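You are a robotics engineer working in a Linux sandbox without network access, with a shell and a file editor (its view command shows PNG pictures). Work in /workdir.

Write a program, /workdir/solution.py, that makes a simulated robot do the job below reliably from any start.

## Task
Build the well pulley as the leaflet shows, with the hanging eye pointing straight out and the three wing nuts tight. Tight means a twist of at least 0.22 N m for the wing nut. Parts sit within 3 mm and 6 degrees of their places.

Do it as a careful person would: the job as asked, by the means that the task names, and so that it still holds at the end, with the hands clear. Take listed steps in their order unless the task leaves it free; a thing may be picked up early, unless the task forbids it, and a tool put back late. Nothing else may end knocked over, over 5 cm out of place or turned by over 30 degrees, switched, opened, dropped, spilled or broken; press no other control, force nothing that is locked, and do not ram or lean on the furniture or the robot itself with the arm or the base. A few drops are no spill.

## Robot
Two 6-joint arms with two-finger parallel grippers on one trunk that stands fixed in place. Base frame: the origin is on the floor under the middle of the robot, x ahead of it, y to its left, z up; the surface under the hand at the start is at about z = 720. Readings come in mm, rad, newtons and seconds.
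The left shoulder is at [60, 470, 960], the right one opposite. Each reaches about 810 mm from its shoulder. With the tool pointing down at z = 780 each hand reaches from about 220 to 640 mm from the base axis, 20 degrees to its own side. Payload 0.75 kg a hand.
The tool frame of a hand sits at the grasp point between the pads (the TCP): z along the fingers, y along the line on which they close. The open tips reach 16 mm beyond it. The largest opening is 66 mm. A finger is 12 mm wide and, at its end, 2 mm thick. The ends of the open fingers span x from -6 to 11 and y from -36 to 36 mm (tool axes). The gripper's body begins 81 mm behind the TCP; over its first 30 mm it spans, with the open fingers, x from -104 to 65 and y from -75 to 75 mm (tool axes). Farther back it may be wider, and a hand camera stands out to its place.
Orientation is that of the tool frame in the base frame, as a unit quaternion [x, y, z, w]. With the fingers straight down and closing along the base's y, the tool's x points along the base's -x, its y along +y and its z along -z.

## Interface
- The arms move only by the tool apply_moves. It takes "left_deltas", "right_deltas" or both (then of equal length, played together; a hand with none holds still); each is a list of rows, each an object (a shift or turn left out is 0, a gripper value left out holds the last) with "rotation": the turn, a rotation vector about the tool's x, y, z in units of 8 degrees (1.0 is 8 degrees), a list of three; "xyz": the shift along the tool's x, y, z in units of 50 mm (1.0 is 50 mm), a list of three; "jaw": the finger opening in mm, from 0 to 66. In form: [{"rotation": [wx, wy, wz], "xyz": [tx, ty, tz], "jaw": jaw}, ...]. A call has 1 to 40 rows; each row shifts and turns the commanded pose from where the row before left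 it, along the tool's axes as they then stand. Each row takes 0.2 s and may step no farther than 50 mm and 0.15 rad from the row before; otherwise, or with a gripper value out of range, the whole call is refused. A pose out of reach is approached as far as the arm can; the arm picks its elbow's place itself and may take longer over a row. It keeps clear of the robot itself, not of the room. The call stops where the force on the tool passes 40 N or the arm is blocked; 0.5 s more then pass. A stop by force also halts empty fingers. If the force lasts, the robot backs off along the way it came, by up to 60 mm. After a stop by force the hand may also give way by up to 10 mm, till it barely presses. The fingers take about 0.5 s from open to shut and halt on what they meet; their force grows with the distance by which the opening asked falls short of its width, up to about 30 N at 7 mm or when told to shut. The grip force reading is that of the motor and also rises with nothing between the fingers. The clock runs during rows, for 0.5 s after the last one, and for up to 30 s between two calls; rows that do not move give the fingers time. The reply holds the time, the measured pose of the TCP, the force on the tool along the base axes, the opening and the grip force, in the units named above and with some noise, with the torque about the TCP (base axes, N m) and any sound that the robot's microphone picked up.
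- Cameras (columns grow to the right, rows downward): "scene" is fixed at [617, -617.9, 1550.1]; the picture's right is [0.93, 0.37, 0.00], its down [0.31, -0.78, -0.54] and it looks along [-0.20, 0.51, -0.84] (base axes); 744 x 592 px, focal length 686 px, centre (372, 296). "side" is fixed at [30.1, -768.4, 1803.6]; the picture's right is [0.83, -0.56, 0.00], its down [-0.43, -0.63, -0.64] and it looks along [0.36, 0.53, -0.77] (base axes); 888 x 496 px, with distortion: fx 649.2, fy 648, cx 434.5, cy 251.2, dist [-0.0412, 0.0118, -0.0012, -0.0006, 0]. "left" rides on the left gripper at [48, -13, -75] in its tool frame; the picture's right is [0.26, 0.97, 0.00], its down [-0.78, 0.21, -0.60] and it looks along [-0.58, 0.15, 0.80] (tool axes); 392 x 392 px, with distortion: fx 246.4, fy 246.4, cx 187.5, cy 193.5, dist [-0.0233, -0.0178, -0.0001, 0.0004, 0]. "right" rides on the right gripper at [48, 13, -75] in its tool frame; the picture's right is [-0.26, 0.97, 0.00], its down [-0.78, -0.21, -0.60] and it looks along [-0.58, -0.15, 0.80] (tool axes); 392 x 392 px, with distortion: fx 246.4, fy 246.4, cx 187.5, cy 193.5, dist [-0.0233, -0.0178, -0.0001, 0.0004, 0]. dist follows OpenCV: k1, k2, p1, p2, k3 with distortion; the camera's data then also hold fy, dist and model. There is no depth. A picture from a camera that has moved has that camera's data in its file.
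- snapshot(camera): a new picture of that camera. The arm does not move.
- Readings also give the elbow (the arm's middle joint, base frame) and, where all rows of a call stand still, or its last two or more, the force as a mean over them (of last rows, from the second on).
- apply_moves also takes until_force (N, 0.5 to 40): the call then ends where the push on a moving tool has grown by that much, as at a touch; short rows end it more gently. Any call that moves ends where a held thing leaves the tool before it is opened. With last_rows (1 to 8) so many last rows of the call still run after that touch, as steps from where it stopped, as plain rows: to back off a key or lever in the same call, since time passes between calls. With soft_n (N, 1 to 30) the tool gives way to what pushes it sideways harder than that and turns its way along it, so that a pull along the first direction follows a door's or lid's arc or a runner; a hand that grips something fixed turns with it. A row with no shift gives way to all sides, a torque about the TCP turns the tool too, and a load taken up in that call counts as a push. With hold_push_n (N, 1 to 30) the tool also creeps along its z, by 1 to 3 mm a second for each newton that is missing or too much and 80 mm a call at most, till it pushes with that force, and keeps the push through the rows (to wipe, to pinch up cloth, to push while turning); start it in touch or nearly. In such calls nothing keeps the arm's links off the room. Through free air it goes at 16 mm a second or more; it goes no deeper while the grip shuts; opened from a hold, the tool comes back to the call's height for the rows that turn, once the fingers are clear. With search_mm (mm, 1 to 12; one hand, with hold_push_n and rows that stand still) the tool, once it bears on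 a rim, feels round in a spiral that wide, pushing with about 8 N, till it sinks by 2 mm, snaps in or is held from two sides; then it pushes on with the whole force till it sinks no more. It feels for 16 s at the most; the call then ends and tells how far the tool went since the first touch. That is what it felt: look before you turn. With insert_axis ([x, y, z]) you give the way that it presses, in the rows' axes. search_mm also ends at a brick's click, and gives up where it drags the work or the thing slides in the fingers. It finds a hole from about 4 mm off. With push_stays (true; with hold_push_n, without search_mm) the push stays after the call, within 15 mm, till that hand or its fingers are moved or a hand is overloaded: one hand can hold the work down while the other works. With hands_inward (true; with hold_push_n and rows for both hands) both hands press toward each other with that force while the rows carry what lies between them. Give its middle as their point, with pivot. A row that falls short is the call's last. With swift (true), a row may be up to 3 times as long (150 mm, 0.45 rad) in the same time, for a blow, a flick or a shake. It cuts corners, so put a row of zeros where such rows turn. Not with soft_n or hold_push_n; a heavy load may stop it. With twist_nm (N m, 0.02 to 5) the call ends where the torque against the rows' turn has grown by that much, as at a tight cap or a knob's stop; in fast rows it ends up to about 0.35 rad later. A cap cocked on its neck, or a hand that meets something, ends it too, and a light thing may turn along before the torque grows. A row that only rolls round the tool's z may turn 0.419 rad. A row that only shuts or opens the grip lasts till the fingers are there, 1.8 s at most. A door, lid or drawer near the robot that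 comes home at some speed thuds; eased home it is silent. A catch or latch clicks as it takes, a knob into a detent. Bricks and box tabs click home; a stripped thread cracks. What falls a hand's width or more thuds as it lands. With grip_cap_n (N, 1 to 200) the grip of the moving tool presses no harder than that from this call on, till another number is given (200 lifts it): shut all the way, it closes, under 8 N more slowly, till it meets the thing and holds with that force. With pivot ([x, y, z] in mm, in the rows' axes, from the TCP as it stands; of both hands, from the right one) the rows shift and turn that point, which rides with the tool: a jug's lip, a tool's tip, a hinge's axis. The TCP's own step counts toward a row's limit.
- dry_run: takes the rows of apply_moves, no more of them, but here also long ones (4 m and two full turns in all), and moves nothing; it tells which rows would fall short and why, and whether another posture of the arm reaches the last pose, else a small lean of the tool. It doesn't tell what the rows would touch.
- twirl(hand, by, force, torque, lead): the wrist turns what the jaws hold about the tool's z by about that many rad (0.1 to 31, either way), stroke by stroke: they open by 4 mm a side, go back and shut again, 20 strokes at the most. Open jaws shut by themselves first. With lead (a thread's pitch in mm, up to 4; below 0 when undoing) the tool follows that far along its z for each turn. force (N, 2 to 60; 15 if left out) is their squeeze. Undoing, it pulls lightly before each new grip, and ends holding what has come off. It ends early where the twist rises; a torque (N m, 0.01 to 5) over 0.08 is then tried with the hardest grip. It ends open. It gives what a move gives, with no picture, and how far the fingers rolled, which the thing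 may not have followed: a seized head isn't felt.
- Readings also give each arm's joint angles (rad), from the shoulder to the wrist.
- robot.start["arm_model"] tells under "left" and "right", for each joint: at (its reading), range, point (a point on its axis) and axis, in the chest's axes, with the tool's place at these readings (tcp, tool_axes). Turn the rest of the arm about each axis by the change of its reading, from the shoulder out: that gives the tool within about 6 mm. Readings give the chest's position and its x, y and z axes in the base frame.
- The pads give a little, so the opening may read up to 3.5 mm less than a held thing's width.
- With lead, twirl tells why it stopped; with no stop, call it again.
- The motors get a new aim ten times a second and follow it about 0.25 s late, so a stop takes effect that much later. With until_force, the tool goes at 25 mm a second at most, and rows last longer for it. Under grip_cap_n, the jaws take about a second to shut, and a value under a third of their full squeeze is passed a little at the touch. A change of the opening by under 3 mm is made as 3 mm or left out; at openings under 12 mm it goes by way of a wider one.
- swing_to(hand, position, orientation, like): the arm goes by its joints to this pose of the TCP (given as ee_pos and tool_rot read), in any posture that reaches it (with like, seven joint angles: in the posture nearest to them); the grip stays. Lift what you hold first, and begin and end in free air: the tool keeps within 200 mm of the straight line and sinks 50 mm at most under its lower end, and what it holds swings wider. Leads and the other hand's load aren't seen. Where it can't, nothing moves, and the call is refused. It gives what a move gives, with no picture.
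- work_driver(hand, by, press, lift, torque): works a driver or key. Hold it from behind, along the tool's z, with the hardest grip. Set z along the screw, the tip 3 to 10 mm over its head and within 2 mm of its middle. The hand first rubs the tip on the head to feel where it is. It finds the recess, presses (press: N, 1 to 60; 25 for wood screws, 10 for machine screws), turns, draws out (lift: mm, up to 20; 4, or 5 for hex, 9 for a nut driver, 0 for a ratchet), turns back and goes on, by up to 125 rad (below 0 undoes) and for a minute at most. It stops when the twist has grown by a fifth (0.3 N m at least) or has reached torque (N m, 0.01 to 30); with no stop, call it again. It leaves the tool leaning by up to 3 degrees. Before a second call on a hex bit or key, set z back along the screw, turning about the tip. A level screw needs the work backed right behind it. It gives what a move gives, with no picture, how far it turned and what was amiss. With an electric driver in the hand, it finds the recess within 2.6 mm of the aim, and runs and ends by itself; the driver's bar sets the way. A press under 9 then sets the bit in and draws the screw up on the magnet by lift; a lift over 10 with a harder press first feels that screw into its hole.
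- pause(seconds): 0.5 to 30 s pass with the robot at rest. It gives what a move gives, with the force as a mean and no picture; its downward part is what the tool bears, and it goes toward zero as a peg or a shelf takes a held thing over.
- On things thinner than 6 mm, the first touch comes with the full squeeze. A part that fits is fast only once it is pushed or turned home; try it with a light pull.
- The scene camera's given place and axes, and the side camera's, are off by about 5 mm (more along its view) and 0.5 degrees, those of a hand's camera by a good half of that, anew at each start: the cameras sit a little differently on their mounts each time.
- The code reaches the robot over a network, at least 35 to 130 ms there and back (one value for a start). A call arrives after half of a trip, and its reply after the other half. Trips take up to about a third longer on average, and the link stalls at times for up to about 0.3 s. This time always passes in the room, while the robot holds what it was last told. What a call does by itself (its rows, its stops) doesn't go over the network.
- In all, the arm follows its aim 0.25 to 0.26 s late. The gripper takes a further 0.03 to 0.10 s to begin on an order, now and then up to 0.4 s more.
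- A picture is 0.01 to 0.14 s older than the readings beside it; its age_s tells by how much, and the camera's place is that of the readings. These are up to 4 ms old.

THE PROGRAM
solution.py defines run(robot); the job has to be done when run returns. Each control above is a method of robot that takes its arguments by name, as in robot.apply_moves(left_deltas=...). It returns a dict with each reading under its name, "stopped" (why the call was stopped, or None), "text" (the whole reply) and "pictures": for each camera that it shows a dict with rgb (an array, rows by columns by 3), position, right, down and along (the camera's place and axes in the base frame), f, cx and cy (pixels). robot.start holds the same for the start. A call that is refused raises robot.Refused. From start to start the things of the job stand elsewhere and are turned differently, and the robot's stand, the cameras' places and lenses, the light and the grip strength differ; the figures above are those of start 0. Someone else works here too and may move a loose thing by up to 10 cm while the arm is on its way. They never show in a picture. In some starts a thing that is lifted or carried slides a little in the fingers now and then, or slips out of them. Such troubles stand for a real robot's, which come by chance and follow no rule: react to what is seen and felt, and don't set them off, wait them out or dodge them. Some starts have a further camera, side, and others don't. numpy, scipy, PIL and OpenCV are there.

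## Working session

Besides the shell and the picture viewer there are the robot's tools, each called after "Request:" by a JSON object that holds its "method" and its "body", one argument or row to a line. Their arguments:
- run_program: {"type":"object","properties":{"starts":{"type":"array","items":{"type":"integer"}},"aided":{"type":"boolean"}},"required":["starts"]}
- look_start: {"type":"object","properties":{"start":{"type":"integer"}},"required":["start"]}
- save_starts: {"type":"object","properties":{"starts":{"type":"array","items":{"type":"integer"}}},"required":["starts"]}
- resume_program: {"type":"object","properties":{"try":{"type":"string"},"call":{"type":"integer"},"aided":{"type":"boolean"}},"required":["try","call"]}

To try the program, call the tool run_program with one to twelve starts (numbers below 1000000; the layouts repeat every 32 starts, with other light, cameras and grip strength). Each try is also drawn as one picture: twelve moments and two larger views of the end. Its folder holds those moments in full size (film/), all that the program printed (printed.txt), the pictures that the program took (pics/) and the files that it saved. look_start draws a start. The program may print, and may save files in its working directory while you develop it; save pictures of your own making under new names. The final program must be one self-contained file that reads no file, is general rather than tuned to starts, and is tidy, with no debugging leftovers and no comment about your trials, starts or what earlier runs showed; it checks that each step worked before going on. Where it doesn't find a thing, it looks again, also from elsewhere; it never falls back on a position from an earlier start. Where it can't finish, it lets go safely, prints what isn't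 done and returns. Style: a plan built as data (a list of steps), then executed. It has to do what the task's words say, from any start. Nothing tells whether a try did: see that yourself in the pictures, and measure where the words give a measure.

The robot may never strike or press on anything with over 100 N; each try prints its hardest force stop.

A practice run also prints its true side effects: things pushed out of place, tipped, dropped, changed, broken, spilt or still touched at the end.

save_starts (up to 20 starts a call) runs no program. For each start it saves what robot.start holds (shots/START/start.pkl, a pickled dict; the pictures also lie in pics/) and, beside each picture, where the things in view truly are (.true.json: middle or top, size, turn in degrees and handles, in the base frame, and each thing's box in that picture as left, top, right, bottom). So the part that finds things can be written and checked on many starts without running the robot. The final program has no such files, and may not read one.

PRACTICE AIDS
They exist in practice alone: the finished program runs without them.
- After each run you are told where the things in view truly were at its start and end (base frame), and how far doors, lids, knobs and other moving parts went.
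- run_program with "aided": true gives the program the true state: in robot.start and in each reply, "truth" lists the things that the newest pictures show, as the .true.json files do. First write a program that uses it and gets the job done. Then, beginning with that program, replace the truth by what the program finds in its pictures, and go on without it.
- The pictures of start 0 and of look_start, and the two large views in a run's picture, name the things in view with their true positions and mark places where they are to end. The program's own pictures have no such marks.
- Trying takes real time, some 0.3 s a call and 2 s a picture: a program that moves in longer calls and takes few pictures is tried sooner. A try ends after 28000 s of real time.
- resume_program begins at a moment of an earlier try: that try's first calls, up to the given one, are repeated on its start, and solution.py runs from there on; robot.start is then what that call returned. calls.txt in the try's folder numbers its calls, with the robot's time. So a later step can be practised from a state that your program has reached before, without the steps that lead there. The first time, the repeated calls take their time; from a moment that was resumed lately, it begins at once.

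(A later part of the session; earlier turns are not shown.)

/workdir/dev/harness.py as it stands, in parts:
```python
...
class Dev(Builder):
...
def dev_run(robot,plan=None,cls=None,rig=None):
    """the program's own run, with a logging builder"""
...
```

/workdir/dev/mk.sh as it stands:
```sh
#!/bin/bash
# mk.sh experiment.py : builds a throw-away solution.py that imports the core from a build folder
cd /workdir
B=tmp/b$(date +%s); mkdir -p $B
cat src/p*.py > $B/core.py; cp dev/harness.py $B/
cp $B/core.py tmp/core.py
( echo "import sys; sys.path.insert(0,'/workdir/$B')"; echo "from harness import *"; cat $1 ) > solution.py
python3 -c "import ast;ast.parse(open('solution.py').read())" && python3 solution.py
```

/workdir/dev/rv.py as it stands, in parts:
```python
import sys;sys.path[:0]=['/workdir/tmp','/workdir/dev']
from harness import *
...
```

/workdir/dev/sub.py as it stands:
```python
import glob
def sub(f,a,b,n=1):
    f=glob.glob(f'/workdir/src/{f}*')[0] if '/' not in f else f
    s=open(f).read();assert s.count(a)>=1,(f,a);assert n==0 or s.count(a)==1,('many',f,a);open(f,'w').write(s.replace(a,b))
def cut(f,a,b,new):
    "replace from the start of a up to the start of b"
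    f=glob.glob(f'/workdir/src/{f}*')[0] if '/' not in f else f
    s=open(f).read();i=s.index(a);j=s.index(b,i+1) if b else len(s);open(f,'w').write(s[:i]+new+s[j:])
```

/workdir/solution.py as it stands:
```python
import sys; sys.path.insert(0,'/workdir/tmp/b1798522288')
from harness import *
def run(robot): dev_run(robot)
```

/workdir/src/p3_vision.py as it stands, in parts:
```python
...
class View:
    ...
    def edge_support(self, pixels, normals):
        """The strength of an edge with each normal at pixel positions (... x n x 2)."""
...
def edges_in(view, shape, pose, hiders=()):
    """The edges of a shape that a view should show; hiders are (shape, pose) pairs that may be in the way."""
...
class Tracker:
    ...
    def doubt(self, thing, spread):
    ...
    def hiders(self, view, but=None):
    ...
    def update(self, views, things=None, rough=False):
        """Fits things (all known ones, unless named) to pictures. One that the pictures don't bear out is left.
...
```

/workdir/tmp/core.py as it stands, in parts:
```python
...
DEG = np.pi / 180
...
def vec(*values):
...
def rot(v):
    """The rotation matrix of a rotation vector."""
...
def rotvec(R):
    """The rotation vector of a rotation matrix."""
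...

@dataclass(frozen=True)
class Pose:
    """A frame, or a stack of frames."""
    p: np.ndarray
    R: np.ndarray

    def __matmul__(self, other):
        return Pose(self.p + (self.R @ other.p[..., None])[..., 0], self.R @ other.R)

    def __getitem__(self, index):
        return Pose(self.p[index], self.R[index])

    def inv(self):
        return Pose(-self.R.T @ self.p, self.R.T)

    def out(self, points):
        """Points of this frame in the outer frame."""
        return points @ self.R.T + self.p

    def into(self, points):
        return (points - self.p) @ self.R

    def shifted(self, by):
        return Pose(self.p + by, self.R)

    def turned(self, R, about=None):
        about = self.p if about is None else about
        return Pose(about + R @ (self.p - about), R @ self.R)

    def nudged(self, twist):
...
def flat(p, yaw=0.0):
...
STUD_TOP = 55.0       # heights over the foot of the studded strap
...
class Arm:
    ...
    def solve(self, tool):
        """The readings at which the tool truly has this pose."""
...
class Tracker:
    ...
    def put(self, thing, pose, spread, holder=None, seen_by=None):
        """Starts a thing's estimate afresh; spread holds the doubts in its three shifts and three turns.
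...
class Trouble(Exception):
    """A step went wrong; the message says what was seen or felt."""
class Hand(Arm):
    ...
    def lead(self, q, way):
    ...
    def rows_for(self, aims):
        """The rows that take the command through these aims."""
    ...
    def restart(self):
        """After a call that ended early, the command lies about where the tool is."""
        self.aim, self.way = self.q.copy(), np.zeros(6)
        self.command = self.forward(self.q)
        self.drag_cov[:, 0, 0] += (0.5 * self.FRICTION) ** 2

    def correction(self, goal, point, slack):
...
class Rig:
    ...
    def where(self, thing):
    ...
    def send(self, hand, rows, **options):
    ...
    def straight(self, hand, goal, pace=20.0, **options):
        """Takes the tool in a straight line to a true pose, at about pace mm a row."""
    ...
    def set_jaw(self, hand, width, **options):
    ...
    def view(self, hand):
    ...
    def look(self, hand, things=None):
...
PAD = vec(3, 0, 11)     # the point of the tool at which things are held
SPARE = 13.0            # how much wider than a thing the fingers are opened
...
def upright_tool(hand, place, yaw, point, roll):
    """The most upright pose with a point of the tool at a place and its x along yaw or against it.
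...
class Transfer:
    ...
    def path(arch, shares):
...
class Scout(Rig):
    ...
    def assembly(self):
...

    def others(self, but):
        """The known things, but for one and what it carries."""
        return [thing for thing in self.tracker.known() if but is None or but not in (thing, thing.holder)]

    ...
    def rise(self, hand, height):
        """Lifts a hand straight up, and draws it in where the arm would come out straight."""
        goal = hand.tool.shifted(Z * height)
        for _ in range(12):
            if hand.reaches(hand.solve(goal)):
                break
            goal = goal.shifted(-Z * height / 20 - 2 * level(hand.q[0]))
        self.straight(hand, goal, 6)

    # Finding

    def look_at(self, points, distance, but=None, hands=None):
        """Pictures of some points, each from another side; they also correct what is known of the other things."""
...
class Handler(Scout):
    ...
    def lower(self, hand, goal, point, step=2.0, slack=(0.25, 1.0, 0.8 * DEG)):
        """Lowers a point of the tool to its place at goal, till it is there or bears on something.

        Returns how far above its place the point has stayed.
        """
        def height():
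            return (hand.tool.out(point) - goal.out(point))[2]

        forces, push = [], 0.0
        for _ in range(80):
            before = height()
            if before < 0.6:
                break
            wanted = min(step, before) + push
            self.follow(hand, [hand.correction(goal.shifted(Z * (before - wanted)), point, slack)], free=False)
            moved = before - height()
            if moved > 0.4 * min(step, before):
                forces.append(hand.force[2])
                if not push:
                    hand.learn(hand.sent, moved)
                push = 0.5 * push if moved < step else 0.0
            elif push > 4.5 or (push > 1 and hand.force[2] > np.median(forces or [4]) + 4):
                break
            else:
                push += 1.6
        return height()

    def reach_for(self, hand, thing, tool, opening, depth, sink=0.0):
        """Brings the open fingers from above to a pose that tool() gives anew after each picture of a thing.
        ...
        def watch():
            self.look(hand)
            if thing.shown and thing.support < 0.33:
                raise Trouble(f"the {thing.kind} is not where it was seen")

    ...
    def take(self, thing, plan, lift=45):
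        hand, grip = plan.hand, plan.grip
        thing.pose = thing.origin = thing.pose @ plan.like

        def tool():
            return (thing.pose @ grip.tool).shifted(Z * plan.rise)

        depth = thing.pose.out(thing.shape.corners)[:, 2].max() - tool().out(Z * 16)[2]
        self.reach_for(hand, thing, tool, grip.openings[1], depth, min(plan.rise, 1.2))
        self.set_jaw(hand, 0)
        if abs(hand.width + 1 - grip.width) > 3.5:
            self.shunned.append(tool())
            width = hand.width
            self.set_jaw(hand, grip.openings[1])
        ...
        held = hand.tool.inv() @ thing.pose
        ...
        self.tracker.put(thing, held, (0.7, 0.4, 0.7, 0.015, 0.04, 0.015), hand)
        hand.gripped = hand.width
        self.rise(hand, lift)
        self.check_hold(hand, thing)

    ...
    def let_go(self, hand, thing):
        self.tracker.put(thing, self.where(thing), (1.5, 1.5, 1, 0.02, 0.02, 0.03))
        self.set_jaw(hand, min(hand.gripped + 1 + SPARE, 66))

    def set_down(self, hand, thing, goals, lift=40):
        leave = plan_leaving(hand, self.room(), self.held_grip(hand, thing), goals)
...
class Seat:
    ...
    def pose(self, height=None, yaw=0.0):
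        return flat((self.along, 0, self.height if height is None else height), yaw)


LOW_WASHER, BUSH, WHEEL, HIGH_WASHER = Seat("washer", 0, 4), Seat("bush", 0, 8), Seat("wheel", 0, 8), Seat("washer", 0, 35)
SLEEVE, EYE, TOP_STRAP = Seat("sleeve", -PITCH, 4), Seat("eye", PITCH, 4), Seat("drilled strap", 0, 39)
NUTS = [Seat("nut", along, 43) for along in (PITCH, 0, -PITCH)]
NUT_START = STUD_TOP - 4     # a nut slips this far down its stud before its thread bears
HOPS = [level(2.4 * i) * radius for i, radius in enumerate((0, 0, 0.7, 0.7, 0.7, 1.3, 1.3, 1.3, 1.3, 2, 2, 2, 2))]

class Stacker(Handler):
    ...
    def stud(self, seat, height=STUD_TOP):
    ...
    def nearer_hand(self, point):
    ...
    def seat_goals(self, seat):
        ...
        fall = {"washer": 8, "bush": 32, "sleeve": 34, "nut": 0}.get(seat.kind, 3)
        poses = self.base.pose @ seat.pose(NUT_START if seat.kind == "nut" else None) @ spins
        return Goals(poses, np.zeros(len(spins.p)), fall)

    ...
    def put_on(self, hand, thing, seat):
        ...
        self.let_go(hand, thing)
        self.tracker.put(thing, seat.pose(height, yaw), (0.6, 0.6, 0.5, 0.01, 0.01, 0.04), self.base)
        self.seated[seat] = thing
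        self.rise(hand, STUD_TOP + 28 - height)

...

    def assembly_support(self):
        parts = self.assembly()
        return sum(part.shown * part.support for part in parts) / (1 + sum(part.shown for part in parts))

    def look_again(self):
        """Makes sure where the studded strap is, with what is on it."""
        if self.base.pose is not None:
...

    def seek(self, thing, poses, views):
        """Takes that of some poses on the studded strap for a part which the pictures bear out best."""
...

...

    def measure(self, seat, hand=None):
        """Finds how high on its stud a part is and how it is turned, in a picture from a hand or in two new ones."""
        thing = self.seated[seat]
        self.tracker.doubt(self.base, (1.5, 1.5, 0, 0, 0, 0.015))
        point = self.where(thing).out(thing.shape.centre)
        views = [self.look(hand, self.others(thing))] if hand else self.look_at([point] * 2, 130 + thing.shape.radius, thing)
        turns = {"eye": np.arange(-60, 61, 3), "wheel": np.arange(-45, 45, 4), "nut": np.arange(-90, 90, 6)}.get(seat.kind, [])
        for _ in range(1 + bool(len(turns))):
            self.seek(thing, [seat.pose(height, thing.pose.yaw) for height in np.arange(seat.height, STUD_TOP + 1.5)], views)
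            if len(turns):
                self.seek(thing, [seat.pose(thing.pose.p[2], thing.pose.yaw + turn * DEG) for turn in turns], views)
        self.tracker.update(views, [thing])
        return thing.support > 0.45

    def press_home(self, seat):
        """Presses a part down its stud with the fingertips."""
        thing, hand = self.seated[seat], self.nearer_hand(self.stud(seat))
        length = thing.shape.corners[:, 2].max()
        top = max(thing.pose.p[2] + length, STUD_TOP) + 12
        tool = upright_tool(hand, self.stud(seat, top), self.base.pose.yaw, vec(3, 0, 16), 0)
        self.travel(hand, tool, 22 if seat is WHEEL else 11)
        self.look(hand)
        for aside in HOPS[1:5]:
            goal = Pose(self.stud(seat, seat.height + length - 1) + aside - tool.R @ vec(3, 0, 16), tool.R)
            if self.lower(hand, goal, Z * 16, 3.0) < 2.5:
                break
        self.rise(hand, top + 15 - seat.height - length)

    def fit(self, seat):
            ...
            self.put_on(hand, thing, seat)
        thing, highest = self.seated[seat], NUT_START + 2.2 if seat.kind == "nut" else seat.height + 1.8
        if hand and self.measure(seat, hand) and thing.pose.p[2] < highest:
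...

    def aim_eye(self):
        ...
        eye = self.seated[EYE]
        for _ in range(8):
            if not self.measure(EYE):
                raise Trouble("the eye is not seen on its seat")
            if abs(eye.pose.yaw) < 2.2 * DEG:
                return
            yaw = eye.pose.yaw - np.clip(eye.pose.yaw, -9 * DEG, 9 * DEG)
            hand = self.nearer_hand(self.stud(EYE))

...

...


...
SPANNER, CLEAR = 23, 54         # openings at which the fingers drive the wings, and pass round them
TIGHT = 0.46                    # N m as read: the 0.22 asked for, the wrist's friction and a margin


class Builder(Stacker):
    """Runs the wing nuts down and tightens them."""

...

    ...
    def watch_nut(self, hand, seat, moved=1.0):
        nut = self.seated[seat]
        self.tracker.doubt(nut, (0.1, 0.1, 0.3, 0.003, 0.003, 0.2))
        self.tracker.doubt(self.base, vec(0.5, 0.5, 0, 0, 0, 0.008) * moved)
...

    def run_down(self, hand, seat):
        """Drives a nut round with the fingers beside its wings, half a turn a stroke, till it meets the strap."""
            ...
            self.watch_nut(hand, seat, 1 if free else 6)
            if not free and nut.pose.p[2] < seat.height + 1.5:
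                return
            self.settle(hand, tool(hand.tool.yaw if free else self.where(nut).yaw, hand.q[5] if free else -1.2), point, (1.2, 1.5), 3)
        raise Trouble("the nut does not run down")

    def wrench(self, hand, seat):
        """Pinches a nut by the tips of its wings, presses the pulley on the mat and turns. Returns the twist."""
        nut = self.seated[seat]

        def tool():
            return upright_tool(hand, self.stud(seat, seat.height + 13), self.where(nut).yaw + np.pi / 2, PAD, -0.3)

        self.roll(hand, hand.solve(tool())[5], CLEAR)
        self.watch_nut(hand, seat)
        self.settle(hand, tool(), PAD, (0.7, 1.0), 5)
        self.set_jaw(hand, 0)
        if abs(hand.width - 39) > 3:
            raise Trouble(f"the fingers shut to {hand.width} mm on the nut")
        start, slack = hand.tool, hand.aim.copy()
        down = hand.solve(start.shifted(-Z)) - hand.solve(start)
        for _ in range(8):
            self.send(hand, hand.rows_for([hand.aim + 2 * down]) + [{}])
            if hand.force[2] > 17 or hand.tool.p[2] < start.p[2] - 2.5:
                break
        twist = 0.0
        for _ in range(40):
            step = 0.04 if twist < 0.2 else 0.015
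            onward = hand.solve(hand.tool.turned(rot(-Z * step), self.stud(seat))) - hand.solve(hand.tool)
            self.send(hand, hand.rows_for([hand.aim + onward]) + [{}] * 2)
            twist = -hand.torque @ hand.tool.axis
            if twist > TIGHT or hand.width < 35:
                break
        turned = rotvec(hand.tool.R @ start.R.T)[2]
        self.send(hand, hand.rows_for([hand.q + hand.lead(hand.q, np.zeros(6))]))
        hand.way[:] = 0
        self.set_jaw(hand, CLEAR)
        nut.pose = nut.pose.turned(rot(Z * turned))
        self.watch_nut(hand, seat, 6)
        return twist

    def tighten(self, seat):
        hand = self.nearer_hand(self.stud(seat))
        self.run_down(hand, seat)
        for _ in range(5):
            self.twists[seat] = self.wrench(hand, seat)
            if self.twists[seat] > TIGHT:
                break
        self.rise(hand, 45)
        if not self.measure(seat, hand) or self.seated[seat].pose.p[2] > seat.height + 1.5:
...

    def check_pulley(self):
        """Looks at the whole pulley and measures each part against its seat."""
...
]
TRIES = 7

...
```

View /workdir/tmp/a.png

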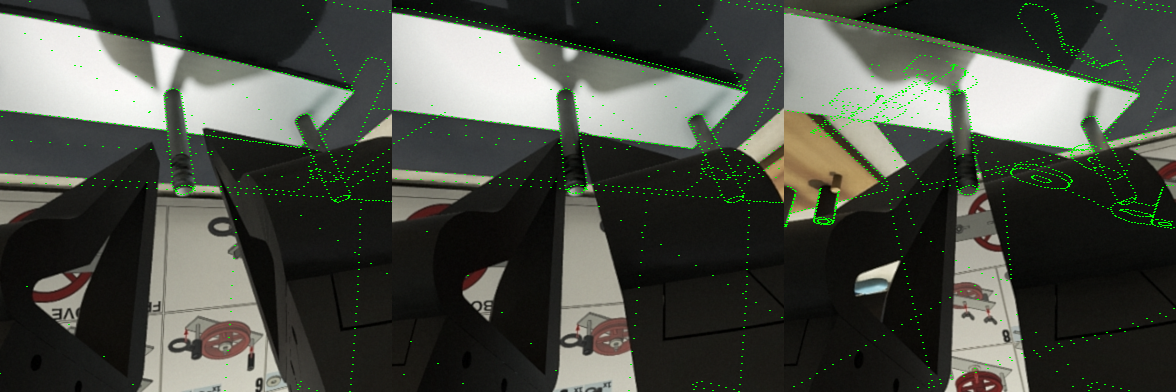

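```bash
cd /workdir; grep "measure False" runs/020_start4/log.txt | head -3 | cut -c1-150; python3 - <<'EOF'
import sys;sys.path.insert(0,'/workdir/dev')
from sub import *
sub('p4','''        self.drag_cov[:, 0, 0] += (0.5 * self.FRICTION) ** 2
''','''        self.unsettle()

    def unsettle(self):
        """Has the leads learnt anew, as when the load has changed."""
        self.drag_cov[:, 0, 0] += (0.5 * self.FRICTION) ** 2
''')
sub('p7','''        self.straight(hand, goal, 6)

''','''        self.straight(hand, goal, 6)
        if hand.tool.p[2] < goal.p[2] - 8:
            self.straight(hand, goal, 6)

''')
sub('p8','''        hand.gripped = hand.width
''','''        hand.gripped = hand.width
        hand.unsettle()
''')
sub('p8','''        self.set_jaw(hand, min(hand.gripped + 1 + SPARE, 66))
''','''        self.set_jaw(hand, min(hand.gripped + 1 + SPARE, 66))
        hand.unsettle()
''')
sub('p8','elif push > 4.5 or (push > 1 and hand.force[2] > np.median(forces or [4]) + 4):','elif push > 12 or (push > 1 and hand.force[2] > max(np.median(forces or [4]), 2) + 4):')
sub('p8','''            if thing.shown and thing.support < 0.33:''','''            if (self.assembly_support() if thing.holder else thing.support if thing.shown else 1) < 0.33:''')
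cut('p9a','    def assembly_support(self):','    def look_again','')
sub('p7','''    def others(self, but):''','''    def assembly_support(self):
        """How much of the outline of the studded strap and its parts the last pictures bore out."""
        parts = self.assembly()
        return sum(part.shown * part.support for part in parts) / (1 + sum(part.shown for part in parts))

    def others(self, but):''')
sub('p9a','''        self.tracker.put(thing, seat.pose(height, yaw), (0.6, 0.6, 0.5, 0.01, 0.01, 0.04), self.base)
''','''        self.tracker.put(thing, seat.pose(seat.reached, yaw), SEATED, self.base)
''')
sub('p9a','''        return flat((self.along, 0, self.height if height is None else height), yaw)
''','''        return flat((self.along, 0, self.height if height is None else height), yaw)

    @property
    def reached(self):
        """The height to which the part slips by itself; a nut stops where its thread bears."""
        return STUD_TOP - 4 if self.kind == "nut" else self.height
''')
sub('p9a','''NUT_START = STUD_TOP - 4     # a nut slips this far down its stud before its thread bears
''','''SEATED = vec(0.4, 0.4, 0.4, 0.01, 0.01, 0.03)     # the doubt about a part on a stud
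''')
sub('p9a','seat.pose(NUT_START if seat.kind == "nut" else None)','seat.pose(seat.reached)')
sub('p9a','''        thing, highest = self.seated[seat], NUT_START + 2.2 if seat.kind == "nut" else seat.height + 1.8''','''        thing, highest = self.seated[seat], seat.reached + 2.2''')
cut('p9a','    def seek(self','    def press_home','''    def measure(self, seat, hand=None):
        """Finds how high on its stud a part is and how it is turned, in a picture from a hand or in two new ones.

        False if the pictures do not show it there.
        """
        def evidence(height, yaw):
            edges = [edges_in(view, thing.shape, self.base.pose @ seat.pose(height, yaw), others) for view, others in scenes]
            found = sum(view.edge_support(each.pixels, each.normals) @ each.weights for view, each in zip(views, edges))
            return found / (40 + sum(each.weights.sum() for each in edges))

        thing = self.seated[seat]
        self.tracker.doubt(self.base, (1.5, 1.5, 0, 0, 0, 0.015))
        point = self.where(thing).out(thing.shape.centre)
        views = [self.look(hand, self.others(thing))] if hand else self.look_at([point] * 2, 130 + thing.shape.radius, thing)
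        scenes = [(view, self.tracker.hiders(view, thing)) for view in views]
        height = expected = float(np.clip(thing.pose.p[2], seat.height, seat.reached))
        covered = TOP_STRAP in self.seated and seat.height < TOP_STRAP.height
        heights = [seat.height] if covered else [expected, *np.arange(seat.height, STUD_TOP + 1.5)]
        yaw, turns = thing.pose.yaw, {"eye": range(-90, 91, 2), "wheel": range(-45, 45, 4), "nut": range(-90, 90, 5)}.get(seat.kind)
        for _ in range(2 if turns else 1):
            yaw += DEG * max(turns or [0], key=lambda turn: evidence(height, yaw + turn * DEG))
            height = max(heights, key=lambda each: evidence(each, yaw) * (1.25 if each == expected else 1))
        self.tracker.put(thing, seat.pose(height, yaw), SEATED, self.base)
        self.tracker.update(views, [thing])
        return thing.support > 0.36

''')
sub('p9a','''        for _ in range(8):
            if not self.measure(EYE):
                raise Trouble("the eye is not seen on its seat")
            if abs(eye.pose.yaw) < 2.2 * DEG:
                return
''','''        for pinches in range(12):
            if not self.measure(EYE):
                raise Trouble("the eye is not seen on its seat")
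            if abs(eye.pose.yaw) < min(1.5 + 1.2 * pinches, 4) * DEG:
                return
''')
cut('p9b','TIGHT = 0.46','class Builder','''TIGHT, ENOUGH = 0.44, 0.35      # N m as read, which is the 0.22 asked for, the wrist's friction and a margin


''')
sub('p9b','(0.1, 0.1, 0.3, 0.003, 0.003, 0.2)','(0.05, 0.05, 0.1, 0.001, 0.001, 0.15)')
sub('p9b','''            if not free and nut.pose.p[2] < seat.height + 1.5:
                return
''','''            if not free and nut.pose.p[2] < seat.height + 2:
                return self.rise(hand, 25)
''')
cut('p9b','    def wrench(','    def check_pulley','''    def wrench(self, hand, seat):
        """Grips a nut by its hub, presses the pulley on the mat, and turns against the wings. Returns the twist."""
        nut = self.seated[seat]

        def tool():
            halfway = upright_tool(hand, self.stud(seat, seat.height + 9.3), self.where(nut).yaw - 0.65, PAD, 0)
            return halfway.turned(rot(Z * 0.35), self.stud(seat))

        def strain(goal):
            """Adds a step toward a pose to what the arm strives for already."""
            self.send(hand, hand.rows_for([hand.aim + hand.solve(goal) - hand.solve(hand.tool)]) + [{}] * 2)

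        self.reach_for(hand, nut, tool, 27, 16)
        self.set_jaw(hand, 0)
        if not 12 < hand.width < 22:
            raise Trouble(f"the fingers shut to {hand.width} mm on the nut's hub")
        start, twists = hand.tool, [0.0, 0.0]
        for _ in range(7):
            strain(hand.tool.shifted(-Z * 3))
            if hand.force[2] > 17 or hand.tool.p[2] < start.p[2] - 2.5:
                break
        # Where the twist rises no more, the pulley is turning on the mat.
        while len(twists) < 34 and np.mean(twists[-2:]) < TIGHT and not 0.3 < np.mean(twists[-2:]) < np.mean(twists[-7:-4] or [0]):
            strain(hand.tool.turned(rot(-Z * (0.06 if twists[-1] < 0.3 else 0.04)), self.stud(seat)))
            twists.append(-hand.torque @ hand.tool.axis)
        nut.pose = nut.pose.turned(rot(Z * min(rotvec(hand.tool.R @ start.R.T)[2] + 0.35, 0)))
        hand.way[:] = 0
        self.send(hand, hand.rows_for([hand.q + hand.lead(hand.q, hand.way)]))
        self.set_jaw(hand, 30)
        self.rise(hand, 40)
        self.watch_nut(hand, seat, 6)
        return np.convolve(twists, (0.5, 0.5)).max()

    def tighten(self, seat):
        hand, nut = self.nearer_hand(self.stud(seat)), self.seated[seat]
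        if seat not in self.twists:
            self.run_down(hand, seat)
        self.twists[seat] = self.wrench(hand, seat)
        if self.twists[seat] < ENOUGH:
            raise Trouble(f"the nut took only {self.twists.pop(seat):.2f} N m")
        if not any(self.measure(seat, each) and nut.pose.p[2] < seat.height + 2.2 for each in (hand, None)):
            del self.twists[seat]
            raise Trouble("the nut is not seen down on the strap")

''')
sub('p9b','''        if seat not in self.twists:
            self.run_down(hand, seat)
        self.twists[seat] = self.wrench(hand, seat)
        if self.twists[seat] < ENOUGH:
            raise Trouble(f"the nut took only {self.twists.pop(seat):.2f} N m")
        if not any(self.measure(seat, each) and nut.pose.p[2] < seat.height + 2.2 for each in (hand, None)):
            del self.twists[seat]
''','''        self.run_down(hand, seat)
        self.twists[seat] = self.wrench(hand, seat)
        if self.twists[seat] < ENOUGH:
            raise Trouble(f"the nut took only {self.twists[seat]:.2f} N m")
        if not any(self.measure(seat, each) and nut.pose.p[2] < seat.height + 2.2 for each in (hand, None)):
''')
cut('p9c','@dataclass(frozen=True)\nclass Step','TRIES = 7','''@dataclass(frozen=True)
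class Step:
    """One step of the job: its aim, and the builder's methods that reach and check it, with their arguments."""
    aim: str
    methods: tuple
    arguments: tuple = ()

    def do(self, builder):
        for method in self.methods:
            getattr(builder, method)(*self.arguments)


PLAN = [
    Step("find the kit", ("survey",)),
    Step("lay the studded strap on the mat", ("lay_out",)),
    Step("put a washer on the middle stud", ("fit",), (LOW_WASHER,)),
    Step("put the bush on the middle stud", ("fit",), (BUSH,)),
    Step("put the wheel on the bush", ("fit",), (WHEEL,)),
    Step("put the second washer on the middle stud", ("fit",), (HIGH_WASHER,)),
    Step("put the sleeve on one end stud", ("fit",), (SLEEVE,)),
    Step("put the eye on the other end stud", ("fit",), (EYE,)),
    Step("put the drilled strap on the studs", ("fit",), (TOP_STRAP,)),
    Step("point the eye straight out", ("aim_eye",)),
    Step("tighten a wing nut over the eye", ("fit", "tighten"), (NUTS[0],)),
    Step("tighten a wing nut over the wheel", ("fit", "tighten"), (NUTS[1],)),
    Step("tighten a wing nut over the sleeve", ("fit", "tighten"), (NUTS[2],)),
    Step("check the pulley", ("check_pulley",)),
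]
''')
open('exp/strip.py','w').write('''
class D2(Dev):
    def wrench(s,hand,seat):
        core.TIGHT=1.5 if seat is NUTS[1] and os.getcwd().endswith('start21') else .44
        return Dev.wrench(s,hand,seat)
def run(robot): dev_run(robot,cls=D2)
''')
EOF
dev/mk.sh exp/strip.py
```

```text
[246|61]  measure False [-0.1  0.   9. ] y-15 t0.4 s0.81 TRUE[493 -36 746] y153 t180
[506|117]  measure False [-1.  -0.3  3.8] y-2 t0.4 s0.67 TRUE[ 495 -138  746] y-90 t1
```

Request:
{"method": "run_program", "body": {
  "starts": [21,4,3,12,20],
  "aided": true
}}

```text
start 21: the program ran to its end; ended at 1769 s after 1090 calls; force stops 0; side effects: none; picture: runs/021_start21/film.png
truly, at the start (base frame, mm): studded strap middle [465.0, -25.0, 753.0], turned -90.0 degrees; nylon washer middle [410.0, -290.0, 739.0], turned -90.0 degrees; nylon washer middle [410.0, -348.0, 739.0], turned -90.0 degrees; brass bush middle [504.0, -192.0, 733.0], turned 145.0 degrees; pulley wheel middle [426.0, 184.0, 742.0], turned 115.0 degrees; spacer sleeve middle [418.0, -208.0, 747.0], turned 124.0 degrees; hanging eye middle [480.0, -319.0, 745.0], turned -90.0 degrees; drilled strap middle [430.0, 329.0, 739.0], turned 0.0 degrees; wing nut middle [343.0, -232.0, 739.0], turned -90.0 degrees; wing nut middle [370.0, -356.0, 735.0], turned 85.0 degrees; wing nut middle [462.0, -401.0, 726.0], turned 44.0 degrees; rubber work mat middle [465.0, -25.0, 722.0], turned -90.0 degrees; wheel board middle [430.0, 259.0, 729.0], turned -90.0 degrees; small parts board middle [415.0, -290.0, 732.0], turned -90.0 degrees; leaflet middle [650.0, -10.0, 853.0], turned -90.0 degrees; blue t-shirt middle [463.0, -656.0, 765.0], its own corners (two of the hem, then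 the upper outer ends) [[563.0, -700.0, 722.0], [530.0, -681.0, 721.0], [560.0, -616.0, 750.0], [560.0, -631.0, 724.0]], the middle of its top edge [405.0, -634.0, 798.0], 12% lying open
truly, at the end (base frame, mm): studded strap middle [407.0, -49.0, 753.0], turned -90.0 degrees; nylon washer middle [438.0, -47.0, 729.0], turned -144.0 degrees; nylon washer middle [407.0, -49.0, 731.0], turned -108.0 degrees; brass bush middle [450.0, -259.0, 742.0], turned 13.0 degrees; pulley wheel middle [426.0, 184.0, 742.0], turned 115.0 degrees; spacer sleeve middle [418.0, -209.0, 747.0], turned 124.0 degrees; hanging eye middle [480.0, -321.0, 744.0], turned -90.0 degrees; drilled strap middle [430.0, 329.0, 739.0], turned 0.0 degrees; wing nut middle [343.0, -233.0, 739.0], turned -90.0 degrees; wing nut middle [370.0, -357.0, 735.0], turned 84.0 degrees; wing nut middle [462.0, -401.0, 726.0], turned 44.0 degrees; small parts board middle [415.0, -291.0, 732.0], turned -90.0 degrees; wheel board middle [430.0, 259.0, 729.0], turned -90.0 degrees; blue t-shirt middle [463.0, -656.0, 765.0], its own corners (two of the hem, then the upper outer ends) [[563.0, -700.0, 722.0], [530.0, -681.0, 721.0], [560.0, -616.0, 750.0], [560.0, -631.0, 724.0]], the middle of its top edge [405.0, -634.0, 798.0], 12% lying open; low wooden stool middle [613.0, 600.0, 790.0], turned -93.0 degrees
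calls 1090 cpu 114 ['100:the right hand stopped: stopped in row 26 (right hand): the held thing', '283:no grip takes the bush to its stud', '406:no grip takes the bush to its stud', '562:no grip takes the bush to its stud', '691:no grip takes the bush to its stud', '820:no grip takes the bush to its stud', '959:no grip takes the bush to its stud', '1088:no grip takes the bush to its stud', 'Not done: put the bush on the middle stud; put the wheel on '] {}

start 4: the program ran to its end; ended at 204 s after 87 calls; force stops 2, the hardest at 40 N; side effects: none; picture: runs/021_start4/film.png
truly, at the start (base frame, mm): studded strap middle [554.0, -31.0, 753.0], turned -90.0 degrees; nylon washer middle [510.0, -290.0, 739.0], turned -90.0 degrees; nylon washer middle [510.0, -348.0, 739.0], turned -90.0 degrees; brass bush middle [399.0, -178.0, 728.0], turned 25.0 degrees; pulley wheel middle [531.0, 213.0, 742.0], turned -90.0 degrees; spacer sleeve middle [595.0, -250.0, 747.0], turned -110.0 degrees; hanging eye middle [580.0, -319.0, 745.0], turned -90.0 degrees; drilled strap middle [531.0, 328.0, 739.0], turned 0.0 degrees; wing nut middle [454.0, -219.0, 735.0], turned -163.0 degrees; wing nut middle [443.0, -290.0, 739.0], turned -90.0 degrees; wing nut middle [443.0, -348.0, 739.0], turned -90.0 degrees; small parts board middle [515.0, -290.0, 732.0], turned -90.0 degrees; rubber work mat middle [554.0, -31.0, 722.0], turned -90.0 degrees; blue t-shirt middle [564.0, -656.0, 765.0], its own corners (two of the hem, then the upper outer ends) [[663.0, -700.0, 722.0], [630.0, -681.0, 721.0], [660.0, -616.0, 750.0], [661.0, -631.0, 724.0]], the middle of its top edge [505.0, -634.0, 798.0], 12% lying open; wheel board middle [531.0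, 258.0, 729.0], turned -90.0 degrees; leaflet middle [750.0, -10.0, 853.0], turned -90.0 degrees
truly, at the end (base frame, mm): studded strap middle [522.0, -52.0, 753.0], turned -89.0 degrees; nylon washer middle [510.0, -290.0, 739.0], turned -90.0 degrees; nylon washer middle [510.0, -348.0, 739.0], turned -90.0 degrees; brass bush middle [399.0, -178.0, 728.0], turned 25.0 degrees; pulley wheel middle [531.0, 213.0, 742.0], turned -90.0 degrees; spacer sleeve middle [595.0, -250.0, 747.0], turned -110.0 degrees; hanging eye middle [580.0, -319.0, 745.0], turned -90.0 degrees; drilled strap middle [531.0, 328.0, 739.0], turned 0.0 degrees; wing nut middle [454.0, -219.0, 735.0], turned -163.0 degrees; wing nut middle [443.0, -290.0, 739.0], turned -90.0 degrees; wing nut middle [443.0, -348.0, 739.0], turned -90.0 degrees; wheel board middle [531.0, 258.0, 729.0], turned -90.0 degrees
calls 78 cpu 35 ['61:the right hand stopped: stopped in row 5 (right hand): the force on th', '62:the right hand stopped: stopped in row 11 (right hand): the arm was bl', '63:the right hand stopped: stopped in row 11 (right hand): the arm was bl', '65:the right hand stopped: stopped in row 7 (right hand): the force on th', '75:row 1 steps farther than a row can; nothing moved', '75:row 1 steps farther than a row can; nothing moved', '75:row 1 steps farther than a row can; nothing moved', '75:row 1 steps farther than a row can; nothing moved', '75:row 1 steps farther than a row can; nothing moved', '75:row 1 steps farther than a row can; nothing moved', '76:row 1 steps farther than a row can; nothing moved', '77:row 1 steps farther than a row can; nothing moved'] {}

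start 3: the program ran to its end; ended at 3282 s after 2102 calls; force stops 0; side effects: none; picture: runs/021_start3/film.png
truly, at the start (base frame, mm): studded strap middle [422.0, -42.0, 753.0], turned -90.0 degrees; nylon washer middle [410.0, -290.0, 739.0], turned -90.0 degrees; nylon washer middle [410.0, -348.0, 739.0], turned -90.0 degrees; brass bush middle [311.0, -229.0, 742.0], turned -142.0 degrees; pulley wheel middle [428.0, 240.0, 742.0], turned 96.0 degrees; spacer sleeve middle [356.0, -245.0, 747.0], turned -4.0 degrees; hanging eye middle [480.0, -319.0, 745.0], turned -90.0 degrees; drilled strap middle [397.0, 351.0, 739.0], turned 3.0 degrees; wing nut middle [537.0, -236.0, 726.0], turned 99.0 degrees; wing nut middle [343.0, -290.0, 739.0], turned -90.0 degrees; wing nut middle [343.0, -348.0, 739.0], turned -90.0 degrees; rubber work mat middle [422.0, -42.0, 722.0], turned -90.0 degrees; small parts board middle [415.0, -290.0, 732.0], turned -90.0 degrees; leaflet middle [650.0, -10.0, 853.0], turned -90.0 degrees; wheel board middle [401.0, 281.0, 729.0], turned -87.0 degrees; blue t-shirt middle [464.0, -656.0, 765.0], its own corners (two of the hem, then the upper outer ends) [[563.0, -700.0, 722.0], [530.0, -681.0, 721.0], [560.0, -616.0, 750.0], [561.0, -631.0, 724.0]], the middle of its top edge [405.0, -634.0, 798.0], 12% lying open
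truly, at the end (base frame, mm): studded strap middle [423.0, -40.0, 753.0], turned -95.0 degrees; nylon washer middle [423.0, -40.0, 731.0], turned -88.0 degrees; nylon washer middle [423.0, -41.0, 762.0], turned 64.0 degrees; brass bush middle [423.0, -40.0, 746.0], turned -21.0 degrees; pulley wheel middle [424.0, -40.0, 746.0], turned 129.0 degrees; spacer sleeve middle [428.0, 34.0, 746.0], turned 79.0 degrees; hanging eye middle [415.0, -142.0, 747.0], turned -95.0 degrees; drilled strap middle [423.0, -40.0, 766.0], turned 86.0 degrees; wing nut middle [467.0, -361.0, 735.0], turned 106.0 degrees; wing nut middle [417.0, -114.0, 778.0], turned 16.0 degrees; wing nut middle [423.0, -40.0, 778.0], turned -14.0 degrees; wheel board middle [400.0, 281.0, 729.0], turned -87.0 degrees; small parts board middle [418.0, -291.0, 732.0], turned -90.0 degrees; blue t-shirt middle [464.0, -656.0, 765.0], its own corners (two of the hem, then the upper outer ends) [[563.0, -700.0, 722.0], [530.0, -681.0, 721.0], [560.0, -616.0, 750.0], [561.0, -631.0, 724.0]], the middle of its top edge [405.0, -634.0, 798.0], 12% lying open; low wooden stool middle [613.0, 600.0, 790.0], turned -93.0 degrees
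calls 2102 cpu 180 ['624:the nut is not where it was seen', '772:no grip takes the nut to its stud', '783:the nut is not where it was seen', '920:no grip takes the nut to its stud', '1250:no grip takes the nut to its stud', '1387:no grip takes the nut to its stud', '1524:no grip takes the nut to its stud', '1675:no grip takes the nut to its stud', '1819:no grip takes the nut to its stud', '1960:no grip takes the nut to its stud', '2100:no grip takes the nut to its stud', 'Not done: tighten a wing nut over the sleeve; check the pull'] {75.0: 0.38, 0: 0.47}

start 12: the program ran to its end; ended at 925 s after 600 calls; force stops 0; side effects: none; picture: runs/021_start12/film.png
truly, at the start (base frame, mm): studded strap middle [515.0, 75.0, 753.0], turned -90.0 degrees; nylon washer middle [460.0, -190.0, 739.0], turned -90.0 degrees; nylon washer middle [460.0, -248.0, 739.0], turned -90.0 degrees; brass bush middle [510.0, -79.0, 728.0], turned 3.0 degrees; pulley wheel middle [486.0, 244.0, 741.0], turned -78.0 degrees; spacer sleeve middle [340.0, -211.0, 728.0], turned -94.0 degrees; hanging eye middle [530.0, -219.0, 745.0], turned -90.0 degrees; drilled strap middle [465.0, 430.0, 739.0], turned 0.0 degrees; wing nut middle [415.0, -128.0, 735.0], turned -64.0 degrees; wing nut middle [524.0, -285.0, 728.0], turned 148.0 degrees; wing nut middle [393.0, -248.0, 739.0], turned -90.0 degrees; rubber work mat middle [515.0, 75.0, 722.0], turned -90.0 degrees; small parts board middle [465.0, -190.0, 732.0], turned -90.0 degrees; leaflet middle [700.0, 90.0, 853.0], turned -90.0 degrees; wheel board middle [465.0, 360.0, 729.0], turned -90.0 degrees
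truly, at the end (base frame, mm): studded strap middle [470.0, 38.0, 753.0], turned -75.0 degrees; nylon washer middle [470.0, 38.0, 762.0], turned -19.0 degrees; nylon washer middle [469.0, 38.0, 731.0], turned -7.0 degrees; brass bush middle [470.0, 37.0, 746.0], turned 57.0 degrees; pulley wheel middle [470.0, 37.0, 746.0], turned -48.0 degrees; spacer sleeve middle [558.0, -37.0, 733.0], turned -23.0 degrees; hanging eye middle [531.0, -219.0, 745.0], turned -90.0 degrees; drilled strap middle [465.0, 430.0, 739.0], turned 0.0 degrees; wing nut middle [415.0, -128.0, 735.0], turned -64.0 degrees; wing nut middle [524.0, -285.0, 728.0], turned 148.0 degrees; wing nut middle [394.0, -248.0, 739.0], turned -90.0 degrees; wheel board middle [465.0, 360.0, 729.0], turned -90.0 degrees
calls 593 cpu 69 ['474:the fingers met something on their way to the sleeve', '526:the studded strap is not where it was seen', '573:the left hand stopped: stopped in row 9 (left hand): the arm was block', '585:row 7 steps farther than a row can; nothing moved', '586:row 7 steps farther than a row can; nothing moved', '592:row 4 steps farther than a row can; nothing moved', '592:row 4 steps farther than a row can; nothing moved', '593:row 4 steps farther than a row can; nothing moved', '593:row 4 steps farther than a row can; nothing moved', '593:row 4 steps farther than a row can; nothing moved', 'Not done: put the sleeve on one end stud; put the eye on the'] {}

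start 20: the program ran to its end; ended at 2016 s after 1149 calls; force stops 0; side effects: none; picture: runs/021_start20/film.png
truly, at the start (base frame, mm): studded strap middle [439.0, 141.0, 753.0], turned -15.0 degrees; nylon washer middle [417.0, -241.0, 739.0], turned -86.0 degrees; nylon washer middle [421.0, -299.0, 739.0], turned -86.0 degrees; brass bush middle [475.0, -199.0, 742.0], turned -165.0 degrees; pulley wheel middle [424.0, 281.0, 742.0], turned -85.0 degrees; spacer sleeve middle [294.0, -242.0, 728.0], turned 92.0 degrees; hanging eye middle [489.0, -265.0, 745.0], turned -86.0 degrees; drilled strap middle [415.0, 395.0, 739.0], turned 5.0 degrees; wing nut middle [330.0, -151.0, 728.0], turned 58.0 degrees; wing nut middle [456.0, -349.0, 728.0], turned -90.0 degrees; wing nut middle [358.0, -318.0, 735.0], turned 57.0 degrees; rubber work mat middle [465.0, 25.0, 722.0], turned -90.0 degrees; small parts board middle [422.0, -240.0, 732.0], turned -86.0 degrees; wheel board middle [421.0, 326.0, 729.0], turned -85.0 degrees; leaflet middle [650.0, 40.0, 853.0], turned -90.0 degrees
truly, at the end (base frame, mm): studded strap middle [390.0, -8.0, 753.0], turned -89.0 degrees; nylon washer middle [390.0, -9.0, 762.0], turned -142.0 degrees; nylon washer middle [390.0, -8.0, 731.0], turned 51.0 degrees; pulley wheel middle [390.0, -9.0, 746.0], turned 0.0 degrees; spacer sleeve middle [388.0, 66.0, 747.0], turned 13.0 degrees; hanging eye middle [392.0, -111.0, 746.0], turned -89.0 degrees; drilled strap middle [391.0, -9.0, 768.0], turned -89.0 degrees; wing nut middle [333.0, -152.0, 728.0], turned 67.0 degrees; wing nut middle [457.0, -358.0, 728.0], turned -100.0 degrees; wing nut middle [498.0, -305.0, 735.0], turned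 -75.0 degrees; wheel board middle [420.0, 326.0, 729.0], turned -86.0 degrees; blue t-shirt middle [463.0, -606.0, 765.0], its own corners (two of the hem, then the upper outer ends) [[563.0, -650.0, 722.0], [530.0, -631.0, 721.0], [560.0, -566.0, 750.0], [560.0, -581.0, 724.0]], the middle of its top edge [405.0, -584.0, 798.0], 12% lying open; small parts board middle [435.0, -261.0, 732.0], turned -91.0 degrees
calls 1149 cpu 130 ['93:the studded strap is not where it was seen', '267:the studded strap is not where it was seen', '373:the studded strap is not where it was seen', '573:the studded strap is not where it was seen', '650:the eye is not where it was seen', '663:no grip takes the nut from where it lies', '674:no grip takes the nut from where it lies', '831:no grip takes the nut to its stud', '840:no grip takes the nut from where it lies', '849:no grip takes the nut from where it lies', '1001:no grip takes the nut to its stud', '1147:no grip takes the nut to its stud'] {}
```

```bash
cd /workdir; ls; wc -l src/*.py dev/*.py exp/*.py; ls runs | tail -20
```

```text
dev
exp
pics
runs
shots
solution.py
src
start0
tmp
truth_all.txt
   300 src/p1_geometry.py
   126 src/p2_arm.py
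   405 src/p3_vision.py
   194 src/p4_motion.py
   303 src/p5_planning.py
   263 src/p6_finding.py
   217 src/p7_scout.py
   174 src/p8_handling.py
   259 src/p9a_building.py
   111 src/p9b_screwing.py
    61 src/p9c_plan.py
    15 dev/an1.py
     7 dev/build.py
    38 dev/cal1.py
    24 dev/f1.py
    21 dev/f2.py
    16 dev/f3.py
    17 dev/f4.py
    78 dev/fit0.py
   172 dev/harness.py
    16 dev/joints.py
    30 dev/kin.py
    31 dev/lib.py
    13 dev/offline.py
    26 dev/ortho0.py
    11 dev/ramp.py
    26 dev/rv.py
    54 dev/shapefit.py
     8 dev/sub.py
    21 dev/t1.py
    92 dev/vis0.py
    24 exp/e1.py
    22 exp/e10.py
    15 exp/e2.py
    23 exp/e3.py
    23 exp/e4.py
    12 exp/e5.py
    14 exp/e6.py
    12 exp/e7.py
    28 exp/e8.py
    43 exp/e9.py
     1 exp/full.py
     6 exp/strip.py
  3352 total
017_start21
018_start21
019_start12
019_start17
019_start2
019_start20
019_start28
019_start3
019_start5
019_start6
019_start7
019_start9
020_start21
020_start3
020_start4
021_start12
021_start20
021_start21
021_start3
021_start4
```

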